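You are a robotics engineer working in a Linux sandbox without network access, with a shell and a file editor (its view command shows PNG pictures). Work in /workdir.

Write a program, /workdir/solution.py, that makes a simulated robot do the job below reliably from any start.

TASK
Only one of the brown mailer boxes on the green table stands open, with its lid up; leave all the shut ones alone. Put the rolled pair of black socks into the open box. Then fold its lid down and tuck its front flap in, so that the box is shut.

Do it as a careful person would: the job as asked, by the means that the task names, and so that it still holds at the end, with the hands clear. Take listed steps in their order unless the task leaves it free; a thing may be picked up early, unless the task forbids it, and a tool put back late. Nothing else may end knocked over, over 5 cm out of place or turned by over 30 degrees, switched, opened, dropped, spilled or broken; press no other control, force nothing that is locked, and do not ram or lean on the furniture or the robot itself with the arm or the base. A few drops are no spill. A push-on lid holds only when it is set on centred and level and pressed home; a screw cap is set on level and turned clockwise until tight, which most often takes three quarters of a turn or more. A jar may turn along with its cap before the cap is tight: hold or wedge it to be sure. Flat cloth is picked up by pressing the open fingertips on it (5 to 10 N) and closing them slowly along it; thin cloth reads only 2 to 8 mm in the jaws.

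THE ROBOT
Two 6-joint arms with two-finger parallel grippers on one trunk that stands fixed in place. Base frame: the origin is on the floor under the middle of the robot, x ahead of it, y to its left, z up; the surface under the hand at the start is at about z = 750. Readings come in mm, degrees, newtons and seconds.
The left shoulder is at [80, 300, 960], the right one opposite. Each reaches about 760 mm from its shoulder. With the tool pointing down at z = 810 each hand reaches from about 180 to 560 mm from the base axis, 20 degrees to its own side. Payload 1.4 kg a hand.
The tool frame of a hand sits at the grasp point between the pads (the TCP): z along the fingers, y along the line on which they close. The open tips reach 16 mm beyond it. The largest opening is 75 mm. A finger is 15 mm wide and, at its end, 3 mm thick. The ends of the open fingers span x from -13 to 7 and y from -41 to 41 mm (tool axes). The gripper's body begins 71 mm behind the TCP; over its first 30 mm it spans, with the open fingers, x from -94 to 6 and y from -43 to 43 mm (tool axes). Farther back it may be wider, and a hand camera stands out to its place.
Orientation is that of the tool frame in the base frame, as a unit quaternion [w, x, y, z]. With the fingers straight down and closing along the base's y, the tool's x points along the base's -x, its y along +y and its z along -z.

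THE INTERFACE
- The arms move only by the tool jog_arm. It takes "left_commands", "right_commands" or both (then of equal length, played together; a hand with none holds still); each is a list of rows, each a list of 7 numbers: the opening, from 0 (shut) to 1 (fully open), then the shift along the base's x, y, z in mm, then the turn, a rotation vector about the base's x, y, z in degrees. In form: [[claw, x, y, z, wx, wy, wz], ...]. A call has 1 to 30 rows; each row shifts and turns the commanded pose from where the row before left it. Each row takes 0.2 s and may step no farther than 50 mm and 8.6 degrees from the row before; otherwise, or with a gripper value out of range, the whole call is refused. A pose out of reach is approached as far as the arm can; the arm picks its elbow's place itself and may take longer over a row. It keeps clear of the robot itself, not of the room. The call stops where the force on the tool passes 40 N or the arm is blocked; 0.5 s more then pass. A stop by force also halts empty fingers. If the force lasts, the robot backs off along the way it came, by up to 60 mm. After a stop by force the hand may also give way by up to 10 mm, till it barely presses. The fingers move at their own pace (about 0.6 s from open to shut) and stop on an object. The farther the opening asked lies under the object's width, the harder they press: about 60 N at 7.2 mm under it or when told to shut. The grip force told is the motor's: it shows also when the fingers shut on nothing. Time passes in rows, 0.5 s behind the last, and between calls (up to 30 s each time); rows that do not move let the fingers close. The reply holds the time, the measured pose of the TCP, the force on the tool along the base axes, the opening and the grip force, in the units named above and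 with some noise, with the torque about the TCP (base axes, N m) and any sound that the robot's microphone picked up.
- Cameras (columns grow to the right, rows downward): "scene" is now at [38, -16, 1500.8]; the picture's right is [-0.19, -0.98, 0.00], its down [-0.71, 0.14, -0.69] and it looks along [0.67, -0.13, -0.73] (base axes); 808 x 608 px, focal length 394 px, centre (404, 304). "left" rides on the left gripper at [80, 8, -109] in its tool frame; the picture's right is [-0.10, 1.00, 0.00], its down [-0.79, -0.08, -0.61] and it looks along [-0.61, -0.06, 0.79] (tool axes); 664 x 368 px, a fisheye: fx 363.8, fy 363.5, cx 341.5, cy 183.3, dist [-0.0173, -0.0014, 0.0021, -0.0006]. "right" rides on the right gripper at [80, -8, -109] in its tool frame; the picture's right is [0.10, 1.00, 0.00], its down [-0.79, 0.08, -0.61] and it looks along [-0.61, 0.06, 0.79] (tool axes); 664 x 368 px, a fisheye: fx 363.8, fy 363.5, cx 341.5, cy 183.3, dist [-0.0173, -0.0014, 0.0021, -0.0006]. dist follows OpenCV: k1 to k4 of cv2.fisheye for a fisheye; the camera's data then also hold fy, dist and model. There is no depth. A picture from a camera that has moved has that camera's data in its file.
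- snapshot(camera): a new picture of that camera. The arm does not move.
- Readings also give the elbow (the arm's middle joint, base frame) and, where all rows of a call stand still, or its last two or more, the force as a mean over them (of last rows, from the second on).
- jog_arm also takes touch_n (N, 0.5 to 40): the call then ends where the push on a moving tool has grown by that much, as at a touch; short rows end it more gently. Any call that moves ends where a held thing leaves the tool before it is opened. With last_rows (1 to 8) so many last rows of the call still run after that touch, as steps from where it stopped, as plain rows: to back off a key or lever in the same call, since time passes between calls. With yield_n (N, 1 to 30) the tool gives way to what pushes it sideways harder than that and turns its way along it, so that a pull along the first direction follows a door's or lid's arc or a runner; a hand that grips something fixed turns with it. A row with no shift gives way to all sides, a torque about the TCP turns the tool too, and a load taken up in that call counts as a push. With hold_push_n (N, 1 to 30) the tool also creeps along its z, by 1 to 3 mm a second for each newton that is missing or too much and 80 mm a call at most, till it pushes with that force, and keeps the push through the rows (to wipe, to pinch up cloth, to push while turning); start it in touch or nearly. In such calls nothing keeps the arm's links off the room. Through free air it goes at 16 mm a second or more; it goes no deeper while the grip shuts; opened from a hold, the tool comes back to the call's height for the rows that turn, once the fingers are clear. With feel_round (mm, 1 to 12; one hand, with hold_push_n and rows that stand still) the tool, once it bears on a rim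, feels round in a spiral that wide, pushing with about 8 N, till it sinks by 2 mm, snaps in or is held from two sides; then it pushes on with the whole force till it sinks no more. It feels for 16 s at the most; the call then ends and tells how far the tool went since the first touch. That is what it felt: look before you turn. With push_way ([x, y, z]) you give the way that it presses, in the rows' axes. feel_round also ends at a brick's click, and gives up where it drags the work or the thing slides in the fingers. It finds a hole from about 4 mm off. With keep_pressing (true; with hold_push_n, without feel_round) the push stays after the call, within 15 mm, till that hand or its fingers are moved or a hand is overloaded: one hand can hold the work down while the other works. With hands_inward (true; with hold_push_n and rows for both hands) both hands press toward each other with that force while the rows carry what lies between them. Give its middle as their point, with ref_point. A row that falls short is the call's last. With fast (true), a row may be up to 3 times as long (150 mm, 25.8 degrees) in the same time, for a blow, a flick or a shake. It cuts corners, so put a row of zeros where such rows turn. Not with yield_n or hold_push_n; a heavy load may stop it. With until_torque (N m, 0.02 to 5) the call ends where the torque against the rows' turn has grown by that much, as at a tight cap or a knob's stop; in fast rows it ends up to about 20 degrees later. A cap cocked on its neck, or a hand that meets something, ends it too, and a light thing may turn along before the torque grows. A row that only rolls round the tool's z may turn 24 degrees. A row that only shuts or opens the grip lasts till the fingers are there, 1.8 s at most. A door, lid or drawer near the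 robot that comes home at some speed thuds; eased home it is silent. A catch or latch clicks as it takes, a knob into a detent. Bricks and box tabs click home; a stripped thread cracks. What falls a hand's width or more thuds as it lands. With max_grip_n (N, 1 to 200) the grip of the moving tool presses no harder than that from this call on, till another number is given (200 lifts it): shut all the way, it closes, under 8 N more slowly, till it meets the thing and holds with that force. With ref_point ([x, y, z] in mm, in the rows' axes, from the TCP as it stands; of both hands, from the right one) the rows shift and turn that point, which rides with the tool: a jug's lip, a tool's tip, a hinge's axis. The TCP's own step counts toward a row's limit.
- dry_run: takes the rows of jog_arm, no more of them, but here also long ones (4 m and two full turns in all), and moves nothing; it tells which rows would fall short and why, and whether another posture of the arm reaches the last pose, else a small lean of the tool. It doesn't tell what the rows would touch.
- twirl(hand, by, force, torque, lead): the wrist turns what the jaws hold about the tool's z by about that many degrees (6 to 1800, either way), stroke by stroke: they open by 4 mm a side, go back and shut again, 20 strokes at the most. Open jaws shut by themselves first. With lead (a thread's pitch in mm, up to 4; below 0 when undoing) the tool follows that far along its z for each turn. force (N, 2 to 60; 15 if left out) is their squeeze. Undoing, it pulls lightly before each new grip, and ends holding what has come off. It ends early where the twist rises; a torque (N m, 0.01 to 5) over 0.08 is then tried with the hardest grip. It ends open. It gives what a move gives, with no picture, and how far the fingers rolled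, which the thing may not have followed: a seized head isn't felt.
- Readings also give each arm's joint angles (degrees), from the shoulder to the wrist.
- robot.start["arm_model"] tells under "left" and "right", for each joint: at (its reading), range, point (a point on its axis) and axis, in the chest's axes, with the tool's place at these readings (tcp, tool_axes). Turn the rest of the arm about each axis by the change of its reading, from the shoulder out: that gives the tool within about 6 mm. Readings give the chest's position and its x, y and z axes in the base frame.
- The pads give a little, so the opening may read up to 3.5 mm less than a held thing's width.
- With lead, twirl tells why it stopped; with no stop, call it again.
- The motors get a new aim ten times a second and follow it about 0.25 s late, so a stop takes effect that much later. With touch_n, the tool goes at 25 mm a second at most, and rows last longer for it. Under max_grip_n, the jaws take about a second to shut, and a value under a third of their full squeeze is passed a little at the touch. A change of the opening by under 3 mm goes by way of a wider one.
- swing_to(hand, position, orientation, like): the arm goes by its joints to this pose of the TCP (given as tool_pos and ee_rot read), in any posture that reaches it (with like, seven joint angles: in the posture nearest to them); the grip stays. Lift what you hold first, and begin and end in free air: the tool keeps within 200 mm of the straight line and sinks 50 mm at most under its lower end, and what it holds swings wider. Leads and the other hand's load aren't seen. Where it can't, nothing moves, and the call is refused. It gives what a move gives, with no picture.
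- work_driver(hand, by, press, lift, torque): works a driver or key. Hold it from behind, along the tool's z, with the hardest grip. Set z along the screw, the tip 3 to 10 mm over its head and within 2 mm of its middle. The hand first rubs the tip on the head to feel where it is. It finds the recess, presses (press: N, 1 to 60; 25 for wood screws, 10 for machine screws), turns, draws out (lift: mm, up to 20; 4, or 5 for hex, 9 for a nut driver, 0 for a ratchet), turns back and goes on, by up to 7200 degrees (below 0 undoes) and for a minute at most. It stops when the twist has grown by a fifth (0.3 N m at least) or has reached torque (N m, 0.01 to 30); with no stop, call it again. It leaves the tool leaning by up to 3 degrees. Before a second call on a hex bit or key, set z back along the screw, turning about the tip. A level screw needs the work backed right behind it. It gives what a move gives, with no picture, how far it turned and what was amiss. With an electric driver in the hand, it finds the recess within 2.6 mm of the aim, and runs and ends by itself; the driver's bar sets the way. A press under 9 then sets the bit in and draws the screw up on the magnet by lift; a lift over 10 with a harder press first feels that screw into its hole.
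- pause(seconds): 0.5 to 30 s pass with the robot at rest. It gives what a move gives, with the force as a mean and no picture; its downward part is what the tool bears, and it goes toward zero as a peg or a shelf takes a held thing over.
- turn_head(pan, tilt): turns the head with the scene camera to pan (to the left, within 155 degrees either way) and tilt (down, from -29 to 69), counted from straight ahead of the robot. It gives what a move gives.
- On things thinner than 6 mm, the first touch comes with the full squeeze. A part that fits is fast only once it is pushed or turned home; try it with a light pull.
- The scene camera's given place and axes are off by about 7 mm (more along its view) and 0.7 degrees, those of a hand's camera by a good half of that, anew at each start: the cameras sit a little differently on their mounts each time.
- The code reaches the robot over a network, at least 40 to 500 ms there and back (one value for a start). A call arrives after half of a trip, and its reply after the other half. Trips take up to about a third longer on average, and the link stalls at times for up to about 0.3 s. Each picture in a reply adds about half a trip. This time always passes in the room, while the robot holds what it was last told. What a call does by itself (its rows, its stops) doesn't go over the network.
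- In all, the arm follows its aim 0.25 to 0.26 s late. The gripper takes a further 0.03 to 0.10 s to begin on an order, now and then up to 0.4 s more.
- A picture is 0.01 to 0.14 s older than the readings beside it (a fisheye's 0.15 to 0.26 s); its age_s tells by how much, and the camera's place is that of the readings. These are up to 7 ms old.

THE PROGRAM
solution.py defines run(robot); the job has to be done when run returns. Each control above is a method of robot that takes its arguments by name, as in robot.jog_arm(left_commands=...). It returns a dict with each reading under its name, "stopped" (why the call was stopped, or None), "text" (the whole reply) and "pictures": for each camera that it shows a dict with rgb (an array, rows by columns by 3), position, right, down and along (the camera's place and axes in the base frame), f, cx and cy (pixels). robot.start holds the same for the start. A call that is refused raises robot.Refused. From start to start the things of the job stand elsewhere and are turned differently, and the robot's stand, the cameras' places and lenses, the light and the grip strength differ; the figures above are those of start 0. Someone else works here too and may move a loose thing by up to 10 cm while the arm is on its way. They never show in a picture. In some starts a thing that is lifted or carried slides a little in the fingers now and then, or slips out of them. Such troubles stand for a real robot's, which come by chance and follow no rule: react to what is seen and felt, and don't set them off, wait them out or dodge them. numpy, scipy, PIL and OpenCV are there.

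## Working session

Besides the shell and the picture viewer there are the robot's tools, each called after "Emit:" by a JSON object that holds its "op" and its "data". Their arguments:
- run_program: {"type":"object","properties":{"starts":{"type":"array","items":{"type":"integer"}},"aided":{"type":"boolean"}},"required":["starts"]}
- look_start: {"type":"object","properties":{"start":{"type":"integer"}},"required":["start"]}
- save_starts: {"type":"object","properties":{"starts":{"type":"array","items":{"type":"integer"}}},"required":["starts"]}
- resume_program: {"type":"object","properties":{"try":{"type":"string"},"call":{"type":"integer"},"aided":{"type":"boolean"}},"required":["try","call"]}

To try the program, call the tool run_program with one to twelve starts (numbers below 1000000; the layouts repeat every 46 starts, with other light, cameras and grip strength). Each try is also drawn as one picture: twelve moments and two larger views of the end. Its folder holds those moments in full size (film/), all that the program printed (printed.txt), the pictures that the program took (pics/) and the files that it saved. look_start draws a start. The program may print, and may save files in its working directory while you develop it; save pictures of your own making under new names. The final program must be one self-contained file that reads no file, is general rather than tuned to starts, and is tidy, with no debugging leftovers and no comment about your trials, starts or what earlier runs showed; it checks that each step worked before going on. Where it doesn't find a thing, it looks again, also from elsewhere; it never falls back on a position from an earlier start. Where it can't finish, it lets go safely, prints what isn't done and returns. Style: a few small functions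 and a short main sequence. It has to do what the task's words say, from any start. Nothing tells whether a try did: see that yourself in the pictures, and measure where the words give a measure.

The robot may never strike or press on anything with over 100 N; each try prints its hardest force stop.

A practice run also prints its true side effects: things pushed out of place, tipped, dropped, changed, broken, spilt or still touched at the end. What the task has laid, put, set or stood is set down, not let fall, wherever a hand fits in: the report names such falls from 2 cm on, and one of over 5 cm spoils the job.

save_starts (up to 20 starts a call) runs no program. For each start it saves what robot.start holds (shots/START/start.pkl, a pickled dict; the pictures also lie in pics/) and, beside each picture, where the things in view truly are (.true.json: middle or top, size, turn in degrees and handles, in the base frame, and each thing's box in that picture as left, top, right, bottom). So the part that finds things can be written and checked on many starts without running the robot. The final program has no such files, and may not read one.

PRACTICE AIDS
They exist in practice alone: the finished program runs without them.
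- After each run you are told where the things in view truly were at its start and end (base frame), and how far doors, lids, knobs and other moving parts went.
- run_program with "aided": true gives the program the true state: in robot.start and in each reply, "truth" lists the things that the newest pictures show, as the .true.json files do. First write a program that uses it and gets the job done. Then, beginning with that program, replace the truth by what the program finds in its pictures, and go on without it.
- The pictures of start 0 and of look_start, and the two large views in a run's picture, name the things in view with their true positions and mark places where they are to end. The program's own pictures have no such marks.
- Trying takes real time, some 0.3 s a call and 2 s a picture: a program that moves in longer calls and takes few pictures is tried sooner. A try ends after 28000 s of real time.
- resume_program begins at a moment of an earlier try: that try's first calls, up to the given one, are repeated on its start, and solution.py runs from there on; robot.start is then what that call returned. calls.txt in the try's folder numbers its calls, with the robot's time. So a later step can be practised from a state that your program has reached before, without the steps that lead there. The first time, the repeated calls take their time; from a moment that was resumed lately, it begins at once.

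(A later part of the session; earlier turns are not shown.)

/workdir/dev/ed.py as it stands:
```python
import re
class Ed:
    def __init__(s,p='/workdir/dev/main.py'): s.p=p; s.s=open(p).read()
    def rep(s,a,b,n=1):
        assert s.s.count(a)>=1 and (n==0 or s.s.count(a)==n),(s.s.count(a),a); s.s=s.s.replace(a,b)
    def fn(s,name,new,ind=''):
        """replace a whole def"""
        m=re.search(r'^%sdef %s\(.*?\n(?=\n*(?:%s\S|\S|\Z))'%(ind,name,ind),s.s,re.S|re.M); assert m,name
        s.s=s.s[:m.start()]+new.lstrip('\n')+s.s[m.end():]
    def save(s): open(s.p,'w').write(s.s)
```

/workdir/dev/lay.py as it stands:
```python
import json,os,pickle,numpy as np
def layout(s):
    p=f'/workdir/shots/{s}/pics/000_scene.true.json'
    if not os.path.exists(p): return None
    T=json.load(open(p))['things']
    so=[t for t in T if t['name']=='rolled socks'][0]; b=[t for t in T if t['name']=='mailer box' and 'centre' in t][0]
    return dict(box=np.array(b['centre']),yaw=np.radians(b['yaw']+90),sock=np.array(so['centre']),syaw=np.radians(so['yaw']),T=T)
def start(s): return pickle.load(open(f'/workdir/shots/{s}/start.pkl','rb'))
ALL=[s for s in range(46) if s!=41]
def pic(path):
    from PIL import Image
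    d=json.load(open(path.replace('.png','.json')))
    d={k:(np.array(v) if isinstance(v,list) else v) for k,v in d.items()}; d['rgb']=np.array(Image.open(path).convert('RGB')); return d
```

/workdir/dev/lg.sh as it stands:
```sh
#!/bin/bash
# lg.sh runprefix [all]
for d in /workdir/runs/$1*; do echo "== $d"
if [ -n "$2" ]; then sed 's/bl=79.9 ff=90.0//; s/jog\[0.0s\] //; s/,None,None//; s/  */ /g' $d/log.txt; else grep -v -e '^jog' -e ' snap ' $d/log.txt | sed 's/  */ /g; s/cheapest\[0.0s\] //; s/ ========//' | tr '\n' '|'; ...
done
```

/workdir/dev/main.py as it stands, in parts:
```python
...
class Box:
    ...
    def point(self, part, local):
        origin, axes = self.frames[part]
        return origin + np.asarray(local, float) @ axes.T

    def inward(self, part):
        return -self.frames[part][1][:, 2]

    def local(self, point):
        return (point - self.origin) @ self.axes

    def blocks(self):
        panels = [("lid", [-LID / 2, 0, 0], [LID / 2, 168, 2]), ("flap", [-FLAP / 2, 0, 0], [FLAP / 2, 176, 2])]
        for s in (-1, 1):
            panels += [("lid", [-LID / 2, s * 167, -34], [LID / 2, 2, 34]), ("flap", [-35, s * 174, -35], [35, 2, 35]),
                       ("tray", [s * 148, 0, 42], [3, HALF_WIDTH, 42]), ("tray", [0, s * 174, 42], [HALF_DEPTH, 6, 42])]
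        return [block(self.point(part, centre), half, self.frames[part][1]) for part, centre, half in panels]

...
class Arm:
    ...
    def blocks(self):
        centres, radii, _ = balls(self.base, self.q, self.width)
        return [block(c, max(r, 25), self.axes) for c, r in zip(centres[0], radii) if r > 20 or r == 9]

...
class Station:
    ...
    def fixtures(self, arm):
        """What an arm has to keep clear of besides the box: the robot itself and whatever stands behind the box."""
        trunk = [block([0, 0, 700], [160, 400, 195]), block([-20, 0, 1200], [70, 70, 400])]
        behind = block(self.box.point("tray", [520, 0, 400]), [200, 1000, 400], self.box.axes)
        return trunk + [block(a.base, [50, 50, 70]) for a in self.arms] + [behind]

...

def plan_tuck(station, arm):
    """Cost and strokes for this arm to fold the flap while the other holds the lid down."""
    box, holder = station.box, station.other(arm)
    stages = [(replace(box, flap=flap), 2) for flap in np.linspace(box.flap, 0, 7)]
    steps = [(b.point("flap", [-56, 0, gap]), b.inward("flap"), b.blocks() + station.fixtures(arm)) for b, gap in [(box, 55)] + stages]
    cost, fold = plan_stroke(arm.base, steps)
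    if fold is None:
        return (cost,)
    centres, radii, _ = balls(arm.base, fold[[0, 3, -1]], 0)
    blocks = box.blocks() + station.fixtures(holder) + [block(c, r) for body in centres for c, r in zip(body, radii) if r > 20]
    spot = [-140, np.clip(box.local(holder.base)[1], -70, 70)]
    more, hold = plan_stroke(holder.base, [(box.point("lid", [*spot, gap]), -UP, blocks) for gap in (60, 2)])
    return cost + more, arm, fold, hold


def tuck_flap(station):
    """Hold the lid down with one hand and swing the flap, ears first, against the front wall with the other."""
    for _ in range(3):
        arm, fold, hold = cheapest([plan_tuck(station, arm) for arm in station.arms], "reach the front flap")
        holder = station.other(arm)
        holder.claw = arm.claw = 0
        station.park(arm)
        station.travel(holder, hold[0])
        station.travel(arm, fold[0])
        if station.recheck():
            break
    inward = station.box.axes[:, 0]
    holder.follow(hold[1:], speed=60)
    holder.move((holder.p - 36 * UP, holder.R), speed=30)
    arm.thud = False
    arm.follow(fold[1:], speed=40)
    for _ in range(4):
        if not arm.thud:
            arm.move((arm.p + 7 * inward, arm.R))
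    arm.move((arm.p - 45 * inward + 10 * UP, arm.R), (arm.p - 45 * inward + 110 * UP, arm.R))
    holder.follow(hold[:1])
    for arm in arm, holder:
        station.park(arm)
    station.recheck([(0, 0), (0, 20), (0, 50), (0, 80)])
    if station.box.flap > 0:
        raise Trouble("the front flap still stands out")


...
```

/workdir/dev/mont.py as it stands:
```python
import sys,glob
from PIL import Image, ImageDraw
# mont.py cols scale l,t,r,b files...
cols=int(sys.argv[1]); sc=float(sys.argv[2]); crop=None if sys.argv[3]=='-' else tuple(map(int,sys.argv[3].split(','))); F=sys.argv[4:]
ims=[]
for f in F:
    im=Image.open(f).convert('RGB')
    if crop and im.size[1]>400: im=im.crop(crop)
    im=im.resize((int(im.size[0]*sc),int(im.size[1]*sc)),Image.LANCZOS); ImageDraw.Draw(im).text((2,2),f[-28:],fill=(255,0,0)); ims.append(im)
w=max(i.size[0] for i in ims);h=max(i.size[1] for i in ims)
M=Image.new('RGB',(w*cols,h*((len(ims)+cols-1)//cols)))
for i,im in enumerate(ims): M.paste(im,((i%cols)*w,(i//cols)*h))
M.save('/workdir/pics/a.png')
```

```bash
cd /workdir/dev; export OMP_NUM_THREADS=1 OPENBLAS_NUM_THREADS=1; python3 sim.py 0 1 3 4 5 7 8 9 10 11 13 14 16 17 18 19 20 21 22 23 > /tmp/a.txt & python3 sim.py 0 25 26 27 28 29 30 31 32 33 34 35 36 37 38 39 40 42 43 44 45 > /tmp/b.txt; wait; cat /tmp/a.txt /tmp/b.txt | tr -d "'(),"
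```

```text
1 re_box 0.0 L ta_box 1.8 L re_socks 1.8 re_box 0.0 re_lid 0.2 R sw_down 1.9 re_flap 2.2 L 23 stow 43 stow 407 6s
3 re_box 0.0 L ta_box 0.7 L re_socks 0.7 re_box 0.0 re_lid 0.2 R sw_down 1.6 re_flap 1.7 L 28 stow 44 stow 370 5s
4 re_box 0.0 L ta_box 0.2 L re_socks 0.1 re_box 0.1 re_lid 0.2 L sw_down 1.7 re_flap 2.0 R 27 stow 32 stow 425 7s
5 re_box 0.0 L ta_box 0.4 L re_socks 0.4 re_box 0.0 re_lid 0.2 R sw_down 1.9 re_flap 1.9 L 21 stow 52 tuck 349 5s
7 re_box 0.0 L ta_box 3.4 L re_socks 2.9 re_box 0.6 re_lid 0.3 R sw_down 1.9 re_flap 1.7 L 18 stow 40 find 375 5s
8 re_box 0.0 L ta_box 6.9 L re_socks 2.9 re_box 3.8 re_lid 0.3 R sw_down 2.4 re_flap 1.5 L 7 stow 37 find 395 6s
9 re_box 0.0 L ta_box 3.0 L re_socks 3.0 re_box 0.0 re_lid 0.2 R sw_down 1.8 re_flap 1.9 L 7 stow 41 fold 351 6s
10 re_box 0.0 L ta_box 2.2 L re_socks 1.3 re_box 0.8 re_lid 0.3 R sw_down 2.5 re_flap 1.5 L 15 stow 37 tuck 402 5s
11 re_box 0.0 R ta_box 1.4 L re_socks 0.8 re_box 0.6 re_lid 0.3 R sw_down 2.3 re_flap 1.6 L 12 stow 46 alig 363 6s
13 re_box 0.0 R ta_box 0.4 L re_socks 0.1 re_box 0.2 re_lid 0.2 L sw_down 1.7 re_flap 1.8 R 31 stow 33 stow 372 6s
14 re_box 0.0 R ta_box 4.1 L re_socks 4.1 re_box 0.0 re_lid 0.2 R sw_down 1.6 re_flap 2.5 L 22 stow 46 stow 419 7s
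16 re_box 0.0 L ta_box 2.7 L re_socks 1.8 re_box 0.7 re_lid 0.3 R sw_down 2.0 re_flap 1.6 L 21 stow 28 find 393 5s
17 re_box 0.0 R ta_box 0.4 L re_socks 0.1 re_box 0.3 re_lid 0.2 L sw_down 2.0 re_flap 1.7 R 28 stow 31 stow 373 7s
18 re_box 0.0 L ta_box 3.8 L re_socks 3.7 re_box 0.1 re_lid 0.2 R sw_down 1.9 re_flap 1.8 L 21 stow 43 tuck 361 5s
19 re_box 0.0 L ta_box 0.8 L re_socks 0.8 re_box 0.0 re_lid 0.2 R sw_down 1.6 re_flap 2.1 L 23 find 43 tuck 374 6s
20 re_box 0.0 R ta_box 0.8 L re_socks 0.8 re_box 0.0 re_lid 0.2 R sw_down 1.8 re_flap 2.1 L 18 stow 23 alig 352 7s
21 re_box 0.0 L ta_box 0.6 L re_socks 0.6 re_box 0.0 re_lid 0.2 R sw_down 1.7 re_flap 2.2 L 30 stow 52 tuck 339 5s
22 re_box 0.0 L ta_box 3.2 L re_socks 2.6 re_box 0.6 re_lid 0.2 R sw_down 1.7 re_flap 1.6 L 13 find 34 find 374 5s
23 re_box 0.0 R ta_box 0.4 L re_socks 0.2 re_box 0.3 re_lid 0.2 L sw_down 1.8 re_flap 1.8 R 24 stow 29 stow 391 6s
25 re_box 0.0 L ta_box 0.8 L re_socks 0.5 re_box 0.4 re_lid 0.2 R sw_down 1.9 re_flap 1.8 L 28 stow 43 tuck 355 5s
26 re_box 0.0 L ta_box 3.6 L re_socks 3.6 re_box 0.0 re_lid 0.2 R sw_down 1.8 re_flap 1.9 L 21 stow 46 stow 359 6s
27 re_box 0.0 L ta_box 5.5 L re_socks 5.5 re_box 0.0 re_lid 0.2 R sw_down 1.9 re_flap 1.9 L 21 find 49 stow 406 6s
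28 re_box 0.0 L ta_box 1.0 L re_socks 1.0 re_box 0.0 re_lid 0.2 R sw_down 1.9 re_flap 2.0 L 23 stow 52 tuck 370 6s
29 re_box 0.0 R ta_box 0.4 L re_socks 0.2 re_box 0.3 re_lid 0.2 L sw_down 1.8 re_flap 1.8 R 29 stow 38 stow 356 6s
30 re_box 0.0 R ta_box 1.8 L re_socks 0.8 re_box 1.2 re_lid 0.3 R sw_down 2.2 re_flap 1.6 L 17 stow 34 alig 402 6s
31 re_box 0.0 R ta_box 1.0 L re_socks 1.0 re_box 0.0 re_lid 0.2 R sw_down 1.5 re_flap 2.2 L 13 find 44 alig 372 7s
32 re_box 0.0 L ta_box 1.7 L re_socks 0.8 re_box 1.1 re_lid 0.3 R sw_down 2.2 re_flap 1.6 L 18 stow 42 tuck 399 5s
33 re_box 0.0 R ta_box 0.9 L re_socks 0.8 re_box 0.0 re_lid 0.2 R sw_down 1.7 re_flap 1.9 L 20 stow 41 fold 362 6s
34 re_box 0.0 L ta_box 2.1 L re_socks 2.1 re_box 0.0 re_lid 0.2 R sw_down 1.8 re_flap 2.0 L 23 stow 46 stow 369 6s
35 re_box 0.0 R ta_box 0.5 R re_socks 0.5 re_box 0.0 re_lid 0.2 L sw_down 1.7 re_flap 1.9 R 20 stow 39 stow 371 6s
36 re_box 0.0 R ta_box 1.5 L re_socks 0.5 re_box 1.0 re_lid 0.3 R sw_down 2.0 re_flap 1.6 L 20 stow 31 find 364 7s
37 re_box 0.0 L ta_box 1.8 L re_socks 1.8 re_box 0.0 re_lid 0.2 R sw_down 1.8 re_flap 2.0 L 23 find 48 tuck 368 6s
38 re_box 0.0 R ta_box 0.5 L re_socks 0.5 re_box 0.0 re_lid 0.2 R sw_down 1.9 re_flap 2.4 L 36 stow 44 alig 407 7s
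39 re_box 0.0 R ta_box 2.2 L re_socks 2.2 re_box 0.0 re_lid 0.2 R sw_down 1.7 re_flap 2.5 L 32 stow 33 alig 395 6s
40 re_box 0.0 R ta_box 0.9 L re_socks 0.5 re_box 0.4 re_lid 0.2 R sw_down 1.8 re_flap 1.8 L 33 find 48 alig 348 5s
42 re_box 0.0 R ta_box 5.2 L re_socks 5.0 re_box 0.3 re_lid 0.2 R sw_down 1.8 re_flap 1.8 L 28 stow 52 fold 361 5s
43 re_box 0.0 L ta_box 3.9 L re_socks 3.8 re_box 0.1 re_lid 0.2 R sw_down 1.9 re_flap 2.0 L 18 stow 52 tuck 376 6s
44 re_box 0.0 L ta_box 2.3 L re_socks 1.3 re_box 0.8 re_lid 0.3 R sw_down 2.2 re_flap 1.6 L 19 stow 42 tuck 413 5s
45 re_box 0.0 R ta_box 0.4 L re_socks 0.2 re_box 0.3 re_lid 3.8 R sw_down 10.4 re_flap 1.5 L 32 stow 49 stow 384 7s
```

```bash
cd /workdir/dev; python3 - <<'EOF'
from ed import *
e=Ed()
e.rep("def plan_tuck(station, arm):","def plan_tuck(station, arm, across):")
e.rep('''    steps = [(b.point("flap", [-56, 0, gap]), b.inward("flap"), b.blocks() + station.fixtures(arm)) for b, gap in [(box, 55)] + stages]
''','''    spot = [-56, np.clip(box.local(arm.base)[1], -across, across)]
    steps = [(b.point("flap", [*spot, gap]), b.inward("flap"), b.blocks() + station.fixtures(arm)) for b, gap in [(box, 55)] + stages]
''')
e.rep("    return cost + more, arm, fold, hold","    return cost + more + across / 60, arm, fold, hold")
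e.rep("[plan_tuck(station, arm) for arm in station.arms]","[plan_tuck(station, *way) for way in product(station.arms, (0, 110))]")
e.save()
EOF
export OMP_NUM_THREADS=1 OPENBLAS_NUM_THREADS=1; python3 sim.py 0 12 0; cat main.py dbg.py > ../solution.py
```

```text
12 re_box 0.0 R ta_box 0.1 L re_socks 0.1 re_box 0.0 re_lid 0.3 R sw_down 2.9 re_flap 30.6 L (46, 'stow') (30, 'alig') 402 10s
0 re_box 0.0 R ta_box 1.0 L re_socks 1.0 re_box 0.0 re_lid 0.3 R sw_down 1.8 re_flap 1.9 L (23, 'stow') (37, 'stow') 378 8s
```

Emit:
{"op": "run_program", "data": {"starts": [12,15,24,45], "aided": true}}

```text
start 12: the program ran to its end; ended at 254 s after 114 calls; force stops 0; side effects: none; picture: runs/013_start12/film.png
truly, at the start (base frame, mm): rolled socks middle [266.0, 616.0, 780.0], turned 162.0 degrees; mailer box top [383.0, 260.0, 753.0], turned -90.0 degrees; mailer box lid middle [508.0, 260.0, 979.0], turned to 79.9 degrees (shut 0.0, open 112.0); front flap middle [471.0, 260.0, 1166.0], turned to 90.0 degrees (shut 0.0, open 90.0); bagged light blue top middle [579.0, -222.0, 798.0], turned -88.0 degrees; bagged grey top middle [579.0, -191.0, 783.0], turned -91.0 degrees; bagged rainbow top middle [635.0, -262.0, 815.0], turned -93.0 degrees; bagged black top middle [607.0, -184.0, 764.0], turned -92.0 degrees; dust flap middle [475.0, 427.0, 971.0], turned to 0.0 degrees (shut 0.0, open 60.0); dust flap middle [475.0, 93.0, 971.0], turned to 0.0 degrees (shut 0.0, open 60.0); mailer box middle [384.0, 260.0, 792.0], turned -90.0 degrees; bagged navy top middle [617.0, 677.0, 782.0], turned -88.0 degrees; dress on a hanger middle [466.0, -728.0, 803.0], turned 89.0 degrees
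truly, at the end (base frame, mm): rolled socks middle [266.0, 616.0, 780.0], turned 162.0 degrees; mailer box top [383.0, 260.0, 753.0], turned -90.0 degrees; mailer box lid middle [508.0, 260.0, 979.0], turned to 79.9 degrees (shut 0.0, open 112.0); front flap middle [471.0, 260.0, 1166.0], turned to 90.0 degrees (shut 0.0, open 90.0); dust flap middle [475.0, 427.0, 971.0], turned to 0.0 degrees (shut 0.0, open 60.0); mailer box middle [384.0, 260.0, 792.0], turned -90.0 degrees; dress on a hanger middle [466.0, -728.0, 803.0], turned 89.0 degrees; bagged light blue top middle [579.0, -222.0, 798.0], turned -88.0 degrees
truly, parts that move: mailer box lid turns from 0 (shut) to 112 (open) degrees: 79.9 at the start, 79.9 to 79.9 on the way, 79.9 at the end; front flap turns from 0 (shut) to 90 (open) degrees: 90 at the start, 90 to 90 on the way, 90 at the end; dust flap turns from 0 (shut) to 60 (open) degrees: 0 at the start, 0 to 0 on the way, 0 at the end; dust flap turns from 0 (shut) to 60 (open) degrees: 0 at the start, 0 to 0 on the way, 0 at the end; dust flap turns from 0 (shut) to 60 (open) degrees: 0 at the start, 0 to 0 on the way, 0 at the end
stow_socks: the socks are not in sight
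stow_socks: the socks are not in sight
stow_socks: the socks are not in sight
stow_socks: the socks are not in sight
stow_socks: the socks are not in sight
stow_socks: the socks are not in sight
Not done: stow socks, fold lid, tuck flap

start 15: the program ran to its end; ended at 275 s after 144 calls; force stops 0; side effects: socks on the floor; picture: runs/013_start15/film.png
truly, at the start (base frame, mm): rolled socks middle [735.0, 144.0, 780.0], turned 79.0 degrees; mailer box top [627.0, -187.0, 753.0], turned -131.0 degrees; mailer box lid middle [722.0, -269.0, 979.0], turned to 79.9 degrees (shut 0.0, open 112.0); front flap middle [693.0, -245.0, 1166.0], turned to 90.0 degrees (shut 0.0, open 90.0); dust flap middle [587.0, -374.0, 971.0], turned to 0.0 degrees (shut 0.0, open 60.0); bagged grey top middle [310.0, -509.0, 783.0], turned -136.0 degrees; bagged black top middle [334.0, -524.0, 764.0], turned -137.0 degrees; bagged light blue top middle [288.0, -530.0, 798.0], turned -133.0 degrees; mailer box middle [628.0, -188.0, 792.0], turned -131.0 degrees; bagged rainbow top middle [300.0, -599.0, 815.0], turned -138.0 degrees; bagged orange sweatshirt middle [499.0, -683.0, 775.0], turned -138.0 degrees; bagged yellow top middle [475.0, -724.0, 797.0], turned -147.0 degrees
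truly, at the end (base frame, mm): mailer box top [607.0, -163.0, 753.0], turned -125.0 degrees; mailer box lid middle [684.0, -218.0, 971.0], turned to 68.1 degrees (shut 0.0, open 112.0); front flap middle [623.0, -174.0, 1146.0], turned to 90.0 degrees (shut 0.0, open 90.0); bagged light blue top middle [288.0, -530.0, 798.0], turned -133.0 degrees; bagged grey top middle [310.0, -509.0, 783.0], turned -136.0 degrees; bagged rainbow top middle [300.0, -599.0, 815.0], turned -138.0 degrees; bagged black top middle [334.0, -524.0, 764.0], turned -137.0 degrees; dust flap middle [563.0, -337.0, 956.0], turned to 0.2 degrees (shut 0.0, open 60.0); bagged yellow top middle [475.0, -724.0, 797.0], turned -147.0 degrees; bagged orange sweatshirt middle [499.0, -683.0, 775.0], turned -138.0 degrees
truly, parts that move: mailer box lid turns from 0 (shut) to 112 (open) degrees: 79.9 at the start, 68.1 to 80 on the way, 68.1 at the end; front flap turns from 0 (shut) to 90 (open) degrees: 90 at the start, 90 to 90 on the way, 90 at the end; dust flap turns from 0 (shut) to 60 (open) degrees: 0 at the start, 0 to 0.2 on the way, 0.2 at the end; dust flap turns from 0 (shut) to 60 (open) degrees: 0 at the start, 0 to 0 on the way, 0 at the end; dust flap turns from 0 (shut) to 60 (open) degrees: 0 at the start, 0 to 0 on the way, 0 at the end; front flap turns from 0 (shut) to 90 (open) degrees: 90 at the start, 90 to 90 on the way, 90 at the end; front flap turns from 0 (shut) to 90 (open) degrees: 0 at the start, 0 to 0 on the way, 0 at the end; front flap turns from 0 (shut) to 90 (open) degrees: 90 at the start, 90 to 90 on the way, 90 at the end
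stow_socks: the socks are not in sight
stow_socks: the socks are not in sight
stow_socks: no hand can take the socks to the box
stow_socks: the socks are not in sight
stow_socks: the socks are not in sight
stow_socks: the socks are not in sight
Not done: stow socks, fold lid, tuck flap

start 24: the program ran to its end; ended at 180 s after 77 calls; force stops 0; side effects: none; picture: runs/013_start24/film.png
truly, at the start (base frame, mm): rolled socks middle [766.0, 220.0, 780.0], turned -91.0 degrees; mailer box top [508.0, 1.0, 753.0], turned -135.0 degrees; mailer box lid middle [596.0, -87.0, 979.0], turned to 79.9 degrees (shut 0.0, open 112.0); front flap middle [570.0, -60.0, 1166.0], turned to 90.0 degrees (shut 0.0, open 90.0); dust flap middle [455.0, -182.0, 971.0], turned to 0.0 degrees (shut 0.0, open 60.0); bagged grey top middle [345.0, -473.0, 783.0], turned -136.0 degrees; bagged light blue top middle [323.0, -495.0, 798.0], turned -133.0 degrees; bagged black top middle [370.0, -488.0, 764.0], turned -137.0 degrees; bagged rainbow top middle [335.0, -563.0, 815.0], turned -138.0 degrees; mailer box middle [508.0, 1.0, 792.0], turned -135.0 degrees; bagged orange sweatshirt middle [534.0, -647.0, 775.0], turned -138.0 degrees; dust flap middle [691.0, 54.0, 971.0], turned to 0.0 degrees (shut 0.0, open 60.0); bagged yellow top middle [510.0, -688.0, 797.0], turned -147.0 degrees
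truly, at the end (base frame, mm): rolled socks middle [468.0, 57.0, 778.0]; mailer box lid middle [510.0, 0.0, 832.0], turned to -0.0 degrees (shut 0.0, open 112.0); front flap middle [403.0, 107.0, 793.0], turned to 4.0 degrees (shut 0.0, open 90.0); bagged light blue top middle [323.0, -495.0, 798.0], turned -133.0 degrees; bagged grey top middle [345.0, -473.0, 783.0], turned -136.0 degrees; bagged rainbow top middle [335.0, -563.0, 815.0], turned -138.0 degrees; bagged black top middle [370.0, -488.0, 764.0], turned -137.0 degrees; dust flap middle [393.0, -120.0, 798.0], turned to 1.0 degrees (shut 0.0, open 60.0); bagged yellow top middle [510.0, -688.0, 797.0], turned -147.0 degrees; bagged orange sweatshirt middle [534.0, -647.0, 775.0], turned -138.0 degrees
truly, parts that move: mailer box lid turns from 0 (shut) to 112 (open) degrees: 79.9 at the start, -0 to 79.9 on the way, -0 at the end; front flap turns from 0 (shut) to 90 (open) degrees: 90 at the start, 4 to 90 on the way, 4 at the end; dust flap turns from 0 (shut) to 60 (open) degrees: 0 at the start, 0 to 0.1 on the way, 0.1 at the end; dust flap turns from 0 (shut) to 60 (open) degrees: 0 at the start, 0 to 0.1 on the way, 0.1 at the end; dust flap turns from 0 (shut) to 60 (open) degrees: 0 at the start, 0 to 1 on the way, 1 at the end; dust flap turns from 0 (shut) to 60 (open) degrees: 0.2 at the start, 0.2 to 0.2 on the way, 0.2 at the end; dust flap turns from 0 (shut) to 60 (open) degrees: 0.2 at the start, 0.2 to 0.2 on the way, 0.2 at the end; dust flap turns from 0 (shut) to 60 (open) degrees: 0.3 at the start, 0.3 to 0.3 on the way, 0.3 at the end
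stow_socks: the socks do not lie where they were seen
The socks are in the box and the box is shut.

start 45: the program ran to its end; ended at 246 s after 114 calls; force stops 2, the hardest at 40 N; side effects: socks on the floor; socks was dropped, not set down; rolled socks was let fall 94 cm into its place; picture: runs/013_start45/film.png
truly, at the start (base frame, mm): rolled socks middle [515.0, 233.0, 780.0], turned -54.0 degrees; mailer box top [568.0, -90.0, 753.0], turned -90.0 degrees; mailer box lid middle [693.0, -90.0, 979.0], turned to 79.9 degrees (shut 0.0, open 112.0); front flap middle [656.0, -90.0, 1166.0], turned to 90.0 degrees (shut 0.0, open 90.0); dust flap middle [660.0, -257.0, 971.0], turned to 0.0 degrees (shut 0.0, open 60.0); mailer box middle [569.0, -90.0, 792.0], turned -90.0 degrees; dust flap middle [660.0, 77.0, 971.0], turned to 0.0 degrees (shut 0.0, open 60.0); bagged navy top middle [817.0, 327.0, 782.0], turned -88.0 degrees
truly, at the end (base frame, mm): rolled socks middle [231.0, 355.0, 24.0]; mailer box top [570.0, -92.0, 753.0], turned -90.0 degrees; mailer box lid middle [693.0, -91.0, 979.0], turned to 79.2 degrees (shut 0.0, open 112.0); front flap middle [653.0, -91.0, 1165.0], turned to 90.0 degrees (shut 0.0, open 90.0)
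truly, parts that move: mailer box lid turns from 0 (shut) to 112 (open) degrees: 79.9 at the start, 79.2 to 79.9 on the way, 79.2 at the end; front flap turns from 0 (shut) to 90 (open) degrees: 90 at the start, 90 to 90 on the way, 90 at the end; dust flap turns from 0 (shut) to 60 (open) degrees: 0 at the start, 0 to 0 on the way, 0 at the end; dust flap turns from 0 (shut) to 60 (open) degrees: 0 at the start, 0 to 0 on the way, 0 at the end; dust flap turns from 0 (shut) to 60 (open) degrees: 0 at the start, 0 to 0.2 on the way, 0.2 at the end; dust flap turns from 0 (shut) to 60 (open) degrees: 0.1 at the start, 0.1 to 0.1 on the way, 0.1 at the end; dust flap turns from 0 (shut) to 60 (open) degrees: 0.1 at the start, 0.1 to 0.2 on the way, 0.2 at the end; dust flap turns from 0 (shut) to 60 (open) degrees: 0.1 at the start, 0.1 to 0.2 on the way, 0.2 at the end
stow_socks: the socks do not lie where they were seen
stow_socks: the socks do not lie where they were seen
stow_socks: the left arm stopped in row 6 (left hand): the force on the tool passed its limit at 40 N (the readings are from after the stop); the commanded pose is now the measured one
stow_socks: the socks are not in sight
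stow_socks: the socks are not in sight
stow_socks: the socks are not in sight
Not done: stow socks, fold lid, tuck flap
```

```bash
cd /workdir/dev; sed -i 's|s/,None,None//;|s/,None,None//; s/ ff=90.0//; s/\\.[0-9]\\([], ]\\)/\\1/g; s/,//g;|' lg.sh; ./lg.sh 013_start15 all | sed -n 22,52p; ./lg.sh 013_start45 all | sed 's/ box=.*//' | sed -n 21,96p
```

```text
 #17 snap scene socks=[735 144 780]790
fit_box[0.4s] 655 -196 -131 lid 80 flap 90 [ 99 34 100. ]
align_camera[0.7s] ========
 #19 snap scene socks=[735 144 780]790
find_roll[0.5s] [780 142 772] 80 local [-129 337 22]
cheapest[0.0s] take the socks to the box 15.8
choose_grasp[0.3s] left -6
cheapest[0.0s] reach the socks 7.1
cheapest[0.0s] find a clear way 2.6
#21 l t=42 n=32 at=[716 162 953] err=[-2. 2 3] 0 q=[-15 47 79 -14 2 88] F=[-9 2 1] w=75 socks=[735 144 780]790 box=[628 -188 792]-1310
#22 l t=46 n=13 at=[681 170 841] err=[ 2 -0 9] 0 q=[-15 52 91 -24 2 88] F=[0 0 2] w=75 socks=[735 144 780]790 box=[628 -188 792]-1310
 #24 snap left socks=[735 144 780]790 box=[628 -188 792]-1310
fit_roll[0.1s] 0.91 [740 138 790] 78
cheapest[0.0s] reach the socks 3.7
#25 l t=48 n=3 at=[695 159. 837] err=[1 2 7] 0 q=[-16 58 66 11 3 88] F=[-11 4 1] w=75 socks=[735 144 780]790 box=[628 -188 792]-1310
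 #27 snap left socks=[735 144 780]790 box=[628 -188 792]-1310
fit_roll[0.1s] 0.95 [741 137 787. ] 79
cheapest[0.0s] reach the socks 3.7
#28 l t=51 n=2 at=[703 150 828] err=[2 1. 7] 0 q=[-16 62 61 12 2 86] F=[-12 4 1] w=75 socks=[735 144 780]790 box=[628 -188 792]-1310
#29 l t=53 n=4 at=[724 144 806. ] err=[2 0 7] 0 q=[-16 71 48 16 2 86] F=[-12 3 2] w=75 socks=[733 144 774] box=[628 -188 792]-1310
#30 l t=56 n=11 at=[745 140. 779] err=[4 0 1] 1 q=[-16 86 25 25 2 86] F=[10 -2 1] w=17 socks=[751 140 770] box=[628 -188 792]-1310
pick_up[0.3s] ========
#31 l t=58 n=9 at=[726 145 932] err=[ 2 0 -13] 1 q=[-16 59 48 23 2 86] F=[10 -3 -0] w=6 socks=[735 144 914] box=[628 -188 792]-1310
cheapest[0.0s] reach into the box 8.9
cheapest[0.0s] find a clear way 1.2
#33 l t=66 n=32 at=[612 -87. 922] err=[ 1 2 -15] 2 q=[-29 54 65 3 8 -86] F=[6 -2 0] w=6 socks=[625 -86 904] box=[628 -188 792]-1310
 #35 snap scene socks=[626 -86 904] box=[628 -188 792]-1310
fit_box[0.4s] 655 -199 -130 lid 80 flap 90 [99 37 88]
#36 l t=70 n=7 at=[ 632 -108 814] err=[ 4. -0. 10] 1 q=[-30 74 46 6 7 -86] F=[-10 6 1] w=6 bl=80 socks=[645 -106 796] box=[628 -188 792]-1310
#37 l t=72 n=4 at=[ 635 -111 798] err=[ 7 -2 21] 1 q=[-30 78 44 4 7 -86] F=[-6 3 4] w=6 bl=78 socks=[648 -109 781] box=[628 -188 792]-1310
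#38 l t=75 n=11 at=[614 -95 804] err=[ 3 -5 0] 0 q=[-30 69 60 -2 7 -86] F=[6 -3 -1] w=74 bl=75 socks=[606 -68 778] box=[620 -175 792]-1270
#13 r t=24 n=22 at=[ 231 -418 984] err=[-0 -0 -2] 0 q=[-34 -14 115 69 0 0] F=[0 -0 -2] w=0 socks=[515 233 780]-540
 #15 snap scene socks=[515 233 780]-540
fit_box[0.5s] 573 -88 -88 lid 80 flap 90 [ 96 12 100. ]
align_camera[0.8s] ========
 #17 snap scene socks=[515 233 780]-540
find_roll[1.0s] [512. 227 774] 126 local [-55 317 24]
cheapest[0.0s] take the socks to the box 0.3
choose_grasp[0.6s] left 0
cheapest[0.0s] reach the socks 0.2
cheapest[0.0s] find a clear way 2.4
#18 l t=32 n=12 at=[511 235. 942] err=[1 3 0] 0 q=[-12 43 53 75 0 42] F=[-10 1 -2] w=75 socks=[515 233 780]-540
#19 l t=34 n=10 at=[507 229 854] err=[-0 1 3. ] 0 q=[-13 53 56 71 0 42] F=[-12 3 0] w=75 socks=[547 187 780]-540
 #21 snap left socks=[564 162 780]-540
fit_roll[0.2s] 0.95 [563 152 787] 123
PRINT stow_socks: the socks do not lie where they were seen
#22 l t=38 n=10 at=[532 224. 949] err=[ 25 -5 -85] 1 q=[-13 51 38 81 0 41] F=[-2 0 -5] w=75 socks=[564 162 780]-540
cheapest[0.0s] find a clear way 2.7
#23 l t=42 n=15 at=[234. 418 906] err=[ 1 0 -80] 4 q=[ 36 -9 129 53 3 3] F=[4 2 1] w=75 socks=[564 162 780]-540
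let_go[0.0s] ========
 #25 snap scene socks=[564 162 780]-540
find_roll[0.8s] [562 157 773] 126 local [ -6 245 23]
cheapest[0.0s] take the socks to the box 0.6
choose_grasp[0.4s] left -36
cheapest[0.0s] reach the socks 0.6
cheapest[0.0s] find a clear way 2.3
#26 l t=48 n=17 at=[550. 176 855] err=[ -1 2 -78] 3 q=[-9 37 89 23 25 40] F=[-5 0 1] w=75 socks=[564 162 780]-540
#27 l t=51 n=10 at=[538. 194 776] err=[ 2 -0 -70] 3 q=[-7 47 89 22 26 43] F=[-9 0 4] w=74 socks=[574 168 775]
 #29 snap left socks=[574 168 775]
fit_roll[0.1s] 0.69 [571 155. 777. ] 104
cheapest[0.0s] reach the socks 0.4
#30 l t=54 n=5 at=[542. 199 773] err=[-20 18 -45] 10 q=[-6 59 63 52 30 64] F=[-12 4 15] w=74 socks=[574 168 775]
 #32 snap left socks=[574 168 775]
fit_roll[0.1s] 0.89 [578 173 779] 146
PRINT stow_socks: the socks do not lie where they were seen
#33 l t=58 n=11 at=[537 217 857] err=[ -2 -1 -90] 5 q=[-4 49 62 61 30 68] F=[-0 0 -2] w=75 socks=[574 168 775]
cheapest[0.0s] find a clear way 3.5
#34 l t=64 n=24 at=[233 416 904] err=[ 1 -1 -82] 4 q=[ 36 -9 129 52 3 2] F=[5 1 0] w=75 socks=[574 168 775]
let_go[0.3s] ========
 #36 snap scene socks=[574 168 775]
find_roll[0.9s] [572 162 773] 144 local [ 4 250 23]
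cheapest[0.0s] take the socks to the box 0.6
choose_grasp[0.5s] left -30
cheapest[0.0s] reach the socks 0.5
cheapest[0.0s] find a clear way 2.5
#37 l t=72 n=20 at=[558 176 858] err=[ -1. 1 -79. ] 3 q=[-10 40 83 28 18 22] F=[-8 2 -0] w=75 socks=[574 168 775]
#38 l t=74 n=9 at=[544 186 778] err=[ 2 -3 -74] 3 q=[-9 49 82 26 18 24] F=[0 -0 2] w=74 socks=[574 168 775]
 #40 snap left socks=[574 168 775]
fit_roll[0.1s] 0.80 [574 165 781] 141
cheapest[0.0s] reach the socks 0.3
#41 l t=77 n=3 at=[544 183 775] err=[ -9 -0 -50] 6 q=[-10 51 80 28 16 24] F=[-5 0 12] w=74 socks=[574 168 775]
 #43 snap left socks=[574 168 775]
fit_roll[0.1s] 0.84 [571 165. 782] 139
cheapest[0.0s] reach the socks 0.3
#44 l t=79 n=2 at=[546 182 774] err=[-21 4 -44] 9 q=[-10 54 74 34 16 25] F=[-15 2 17] w=74 socks=[574 168 775]
#45 l t=80 n=1 at=[546 181 774. ] err=[-23 9 -44] 9 q=[-11 54 73 35 15 25] F=[-13 3 16] w=74 socks=[574 168 775]
#46 l t=81 n=1 at=[546 180 773] err=[-22 13 -45] 10 q=[-11 55 72 36 14 25] F=[-14 4 17] w=74 socks=[574 168 775]
#47 l t=83 n=4 at=[549 178 770] err=[-31 23 -21. ] 13 q=[-12 59 64 42 12 23] F=[-16 5 26] w=74 socks=[574 168 775]
#48 l t=83 n=1 at=[549 178 770] err=[-31 23 -21. ] 13 q=[-12 59 64 42 12 23] F=[-15 5 26] w=74 socks=[574 168 775]
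#49 l t=88 n=11 at=[566 201 766] err=[-14 46 -24] 12 q=[-11 59 64 40 8 25] F=[-10 9 24] w=9 socks=[590 191 774]
pick_up[0.3s] ========
#50 l t=90 n=7 at=[566 169 830] err=[ -2 3 -88] 4 q=[-12 44 82 25 15 27] F=[6 -0 -2] w=8 socks=[589 155 836]
cheapest[0.0s] reach into the box 0.3
cheapest[0.0s] find a clear way 6.1
#51 l t=95 n=19 at=[ 533 -121 843] err=[ 1 4 -78. ] 4 q=[-42 64 44 33 8 33] F=[-10 10 -1] w=8 socks=[543 -135 844]
 #53 snap scene socks=[543 -135 844]
fit_box[0.4s] 572 -86 -89 lid 80 flap 90 [95 14 72]
#54 l t=99 n=7 at=[ 559 -145 821] err=[ 26 -19 21] 7 q=[-42 83 14 41 8 33] F=[-7 7 17] w=8 bl=79 socks=[547 -138 787]
 #55 !! [] stopped in row 3 (left hand): the force on the tool passed its limit at 40 N (the readings are from after the stop); the commanded pose is now the measured one
cheapest[0.0s] find a clear way 10.6
 #56 !! [] stopped in row 6 (left hand): the force on the tool passed its limit at 40 N (the readings are from after the stop); the commanded pose is now the measured one
PRINT stow_socks: the left arm stopped in row 6 (left hand): the force on the tool passed its limit at 40 N (the readings are from after the stop); the commanded pose is now the measured one
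#57 l t=106 n=11 at=[ 543. -103 1030] err=[ 0 -1 5] 1 q=[-41 55 24 51 4 39] F=[-7 7 -3] w=8 bl=79 socks=[542 -115 1002]
cheapest[0.0s] find a clear way 6.5
#59 l t=115 n=36 at=[235 417 983] err=[ 2 -0 -3] 1 q=[ 33 -14 115 68 -1 0] F=[3 2 1] w=8 bl=79 socks=[267 424 983]
let_go[0.5s] ========
 #61 snap scene bl=79 socks=[267 423 983]
```

```bash
cd /workdir/dev; for s in 15 45 12; do ls ../runs/013_start$s/pics/ | grep png | head -22 | tr '\n' ' '; echo; done
```

```text
000_left.png 000_right.png 000_scene.png 002_scene.png 010_scene.png 015_scene.png 020_scene.png 022_scene.png 029_left.png 032_left.png 043_scene.png 052_scene.png 054_scene.png 059_scene.png 064_scene.png 068_left.png 073_right.png 077_scene.png 081_scene.png 086_scene.png 089_left.png 094_right.png 
000_left.png 000_right.png 000_scene.png 002_scene.png 010_scene.png 014_scene.png 018_scene.png 020_scene.png 025_left.png 030_scene.png 035_left.png 039_left.png 044_scene.png 049_left.png 053_left.png 066_scene.png 076_scene.png 081_scene.png 086_scene.png 089_left.png 094_right.png 098_scene.png 
000_left.png 000_right.png 000_scene.png 002_scene.png 010_scene.png 015_scene.png 021_scene.png 023_scene.png 027_scene.png 031_scene.png 035_left.png 041_right.png 045_scene.png 048_scene.png 052_scene.png 056_left.png 062_right.png 066_scene.png 069_scene.png 072_scene.png 076_left.png 081_right.png 
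```

```bash
cd /workdir/dev; ls ../runs/013_start45; sed -n 20,24p ../runs/013_start45/calls.txt | cut -c1-400; ./lg.sh 013_start24 all | sed 's/socks=[^]]*]//' | tail -19 | head -12; ./lg.sh 013_start15 all | sed -n 13,20p; R=../runs/013_start; python3 mont.py 3 0.66 - ${R}15/pics/015_scene.png ${R}15/pics/043_scene.png ${R}15/pics/054_scene.png ${R}12/pics/023_scene.png ${R}12/pics/031_scene.png ${R}12/pics/035_left.png
```

```text
calls.txt
film
film.png
log.txt
pics
printed.txt
solution.py
20 35.9 s pause
21 36.0 s snapshot
22 38.4 s jog_arm
23 42.0 s jog_arm
24 43.1 s pause
 #63 snap scene bl=-0 ff=79  box=[508 1 792]-1350
fit_box[0.4s] 495 18 -134 lid 0 flap 80 [98 0 70]
#64 r t=149 n=6 at=[455 -38. 854] err=[2. 0 5] 0 q=[ 40 49 64 65 2 -86] F=[0 0 1] w=0 bl=-0 ff=79  box=[508 1 792]-1350
#65 r t=151 n=7 at=[455 -38 850] err=[ 2 -0 37] 2 q=[ 40 48 67 63 4 -86] F=[1 4 14] w=0 bl=-0 ff=79  box=[508 1 792]-1350
#66 l t=156 n=21 at=[373 138 780] err=[-5 3 -4] 1 q=[ -6 35 149 -45 35 -71] F=[-1 2 3] w=0 bl=-0 ff=24  box=[509 1 792]-1350
#67 l t=157 n=1 at=[377 133 780] err=[-5 3 -4] 1 q=[ -7 35 148 -45 34 -72] F=[-1 1 2] w=0 bl=-0 ff=18  box=[509 1 792]-1350
#68 l t=158 n=1 at=[382. 129 779] err=[-6 3 -5] 1 q=[ -7 35 147 -44 34 -73] F=[-3 2 2] w=0 bl=-0 ff=14  box=[509 1 792]-1350
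#69 l t=159 n=1 at=[385 125 778] err=[-8 5 -6] 1 q=[ -8 36 146 -44 33 -73] F=[-2 3 0] w=0 bl=-0 ff=9  box=[509 1 792]-1350
#70 l t=160 n=1 at=[390 121 778. ] err=[-8 5 -7. ] 1 q=[ -9 36 144 -43 32 -74] F=[-2 3 -0] w=0 bl=-0 ff=4  box=[509 1 792]-1350
#71 l t=163 n=9 at=[365 149 889] err=[-1. 1 -5] 0 q=[ -4 3 148 -12 36 -69] F=[0 -0 -2] w=0 bl=-0 ff=4  box=[509 1 792]-1350
#72 r t=165 n=3 at=[451 -40. 900. ] err=[-1 -0 -6] 0 q=[ 39 43 65 68 1 -87] F=[0 0 -1] w=0 bl=-0 ff=4  box=[509 1 792]-1350
cheapest[0.0s] find a clear way 2.0
fit_box[0.4s] 656 -197 -130 lid 80 flap 90 [ 99 34 100. ]
find_box[1.3s] ========
cheapest[0.0s] reach over the box 0.0
cheapest[0.0s] find a clear way 3.1
#11 l t=21 n=36 at=[ 561 -115. 930] err=[-1 1 2] 0 q=[-44 46 88 -28 -5 66] F=[-4 4 1] w=0 socks=[735 144 780]790 box=[628 -188 792]-1310
 #13 snap scene socks=[735 144 780]790 box=[628 -188 792]-1310
camera_offset[0.1s] [0. 0. 0.]
cheapest[0.0s] find a clear way 3.1
```

View /workdir/pics/a.png

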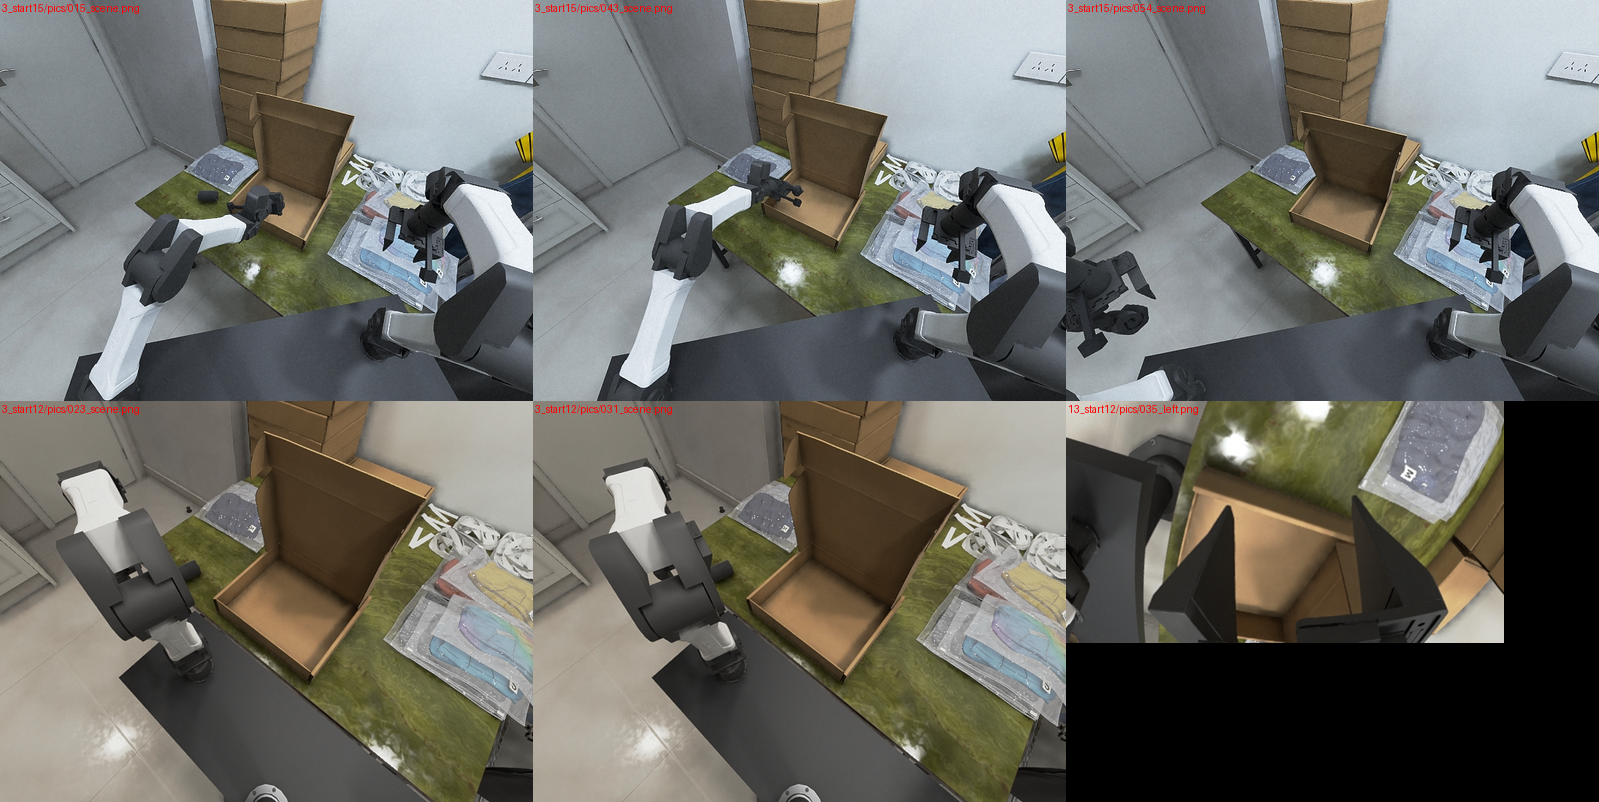

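```bash
cd /workdir/dev
python3 - <<'EOF'
from PIL import Image
import numpy as np
a=Image.open('../runs/013_start15/pics/054_scene.png').convert('RGB').crop((0,380,170,560)).resize((680,720),Image.BICUBIC)
b=Image.open('../runs/013_start15/pics/032_left.png').convert('RGB').crop((220,10,460,250)).resize((720,720),Image.BICUBIC)
a=np.hstack([a,b]); Image.fromarray((255*(a/255.)**0.55).astype(np.uint8)).resize((1050,540)).save('../pics/a.png')
EOF
./lg.sh 013_start24 all | sed 's/ box=.*//' | grep -B8 -A14 pick_up | grep -v cheapest
```

```text
#30 l t=72 n=4 at=[662 211 845] err=[0 4 8] 0 q=[ -4 61 50 44 3 -98] F=[-5 0 1] w=75 socks=[690 222 780]-850
 #32 snap left socks=[690 222 780]-850
fit_roll[0.1s] 0.94 [683 213 793] 94
#33 l t=75 n=2 at=[662 210 828] err=[-2 4 4] 0 q=[ -4 62 50 43 3 -98] F=[-7 0 -0] w=75 socks=[690 222 780]-850
#34 l t=76 n=1 at=[667 210 833] err=[-0. 3 5] 0 q=[ -4 63 48 44 3 -98] F=[-10 0 0] w=75 socks=[690 222 780]-850
#35 l t=78 n=4 at=[679 209 803] err=[0 4 5] 0 q=[ -4 70 41 43 3 -98] F=[-16 1 1] w=75 socks=[690 222 780]-850
#36 l t=81 n=11 at=[688 206 795] err=[4 1 8] 1 q=[ -4 74 36 44 3 -97] F=[-9 1 2] w=10 socks=[697 221 771]
pick_up[0.3s] ========
#37 l t=84 n=8 at=[675 209 927] err=[ -3. 0 -15] 1 q=[ -3 57 40 51 3 -97] F=[-5 0 -3] w=3 socks=[684 220 898]
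#38 l t=87 n=10 at=[452. 54 907] err=[-0 3. -7] 1 q=[-25 43 63 69 6 -71] F=[9 -3 0] w=3 socks=[462 67 879]
 #40 snap scene socks=[461 67 879]
fit_box[0.6s] 493 19 -135 lid 80 flap 90 [97 33 82]
#41 l t=91 n=3 at=[469 41 915] err=[-0 4 0] 0 q=[-25 44 60 69 7 -84] F=[-8 4 -2] w=3 socks=[477 55 888]
 #43 snap scene socks=[475 54 887]
fit_box[0.5s] 492 20 -135 lid 80 flap 90 [97 33 81]
#44 l t=96 n=6 at=[467 37 804] err=[-2 1. 4] 0 q=[-26 57 61 62 6 -85] F=[-7 3 2] w=3 socks=[471 53 779]
#45 l t=98 n=4 at=[473 32 794] err=[ 4 -4 21] 2 q=[-26 59 61 59 7 -85] F=[-2 1 5] w=2 socks=[475 50 773]
#46 l t=101 n=11 at=[468 37 784. ] err=[-1 0 3. ] 0 q=[-25 60 61 60 6 -84] F=[-1 0 0] w=75 bl=79 socks=[468 57 779]
```

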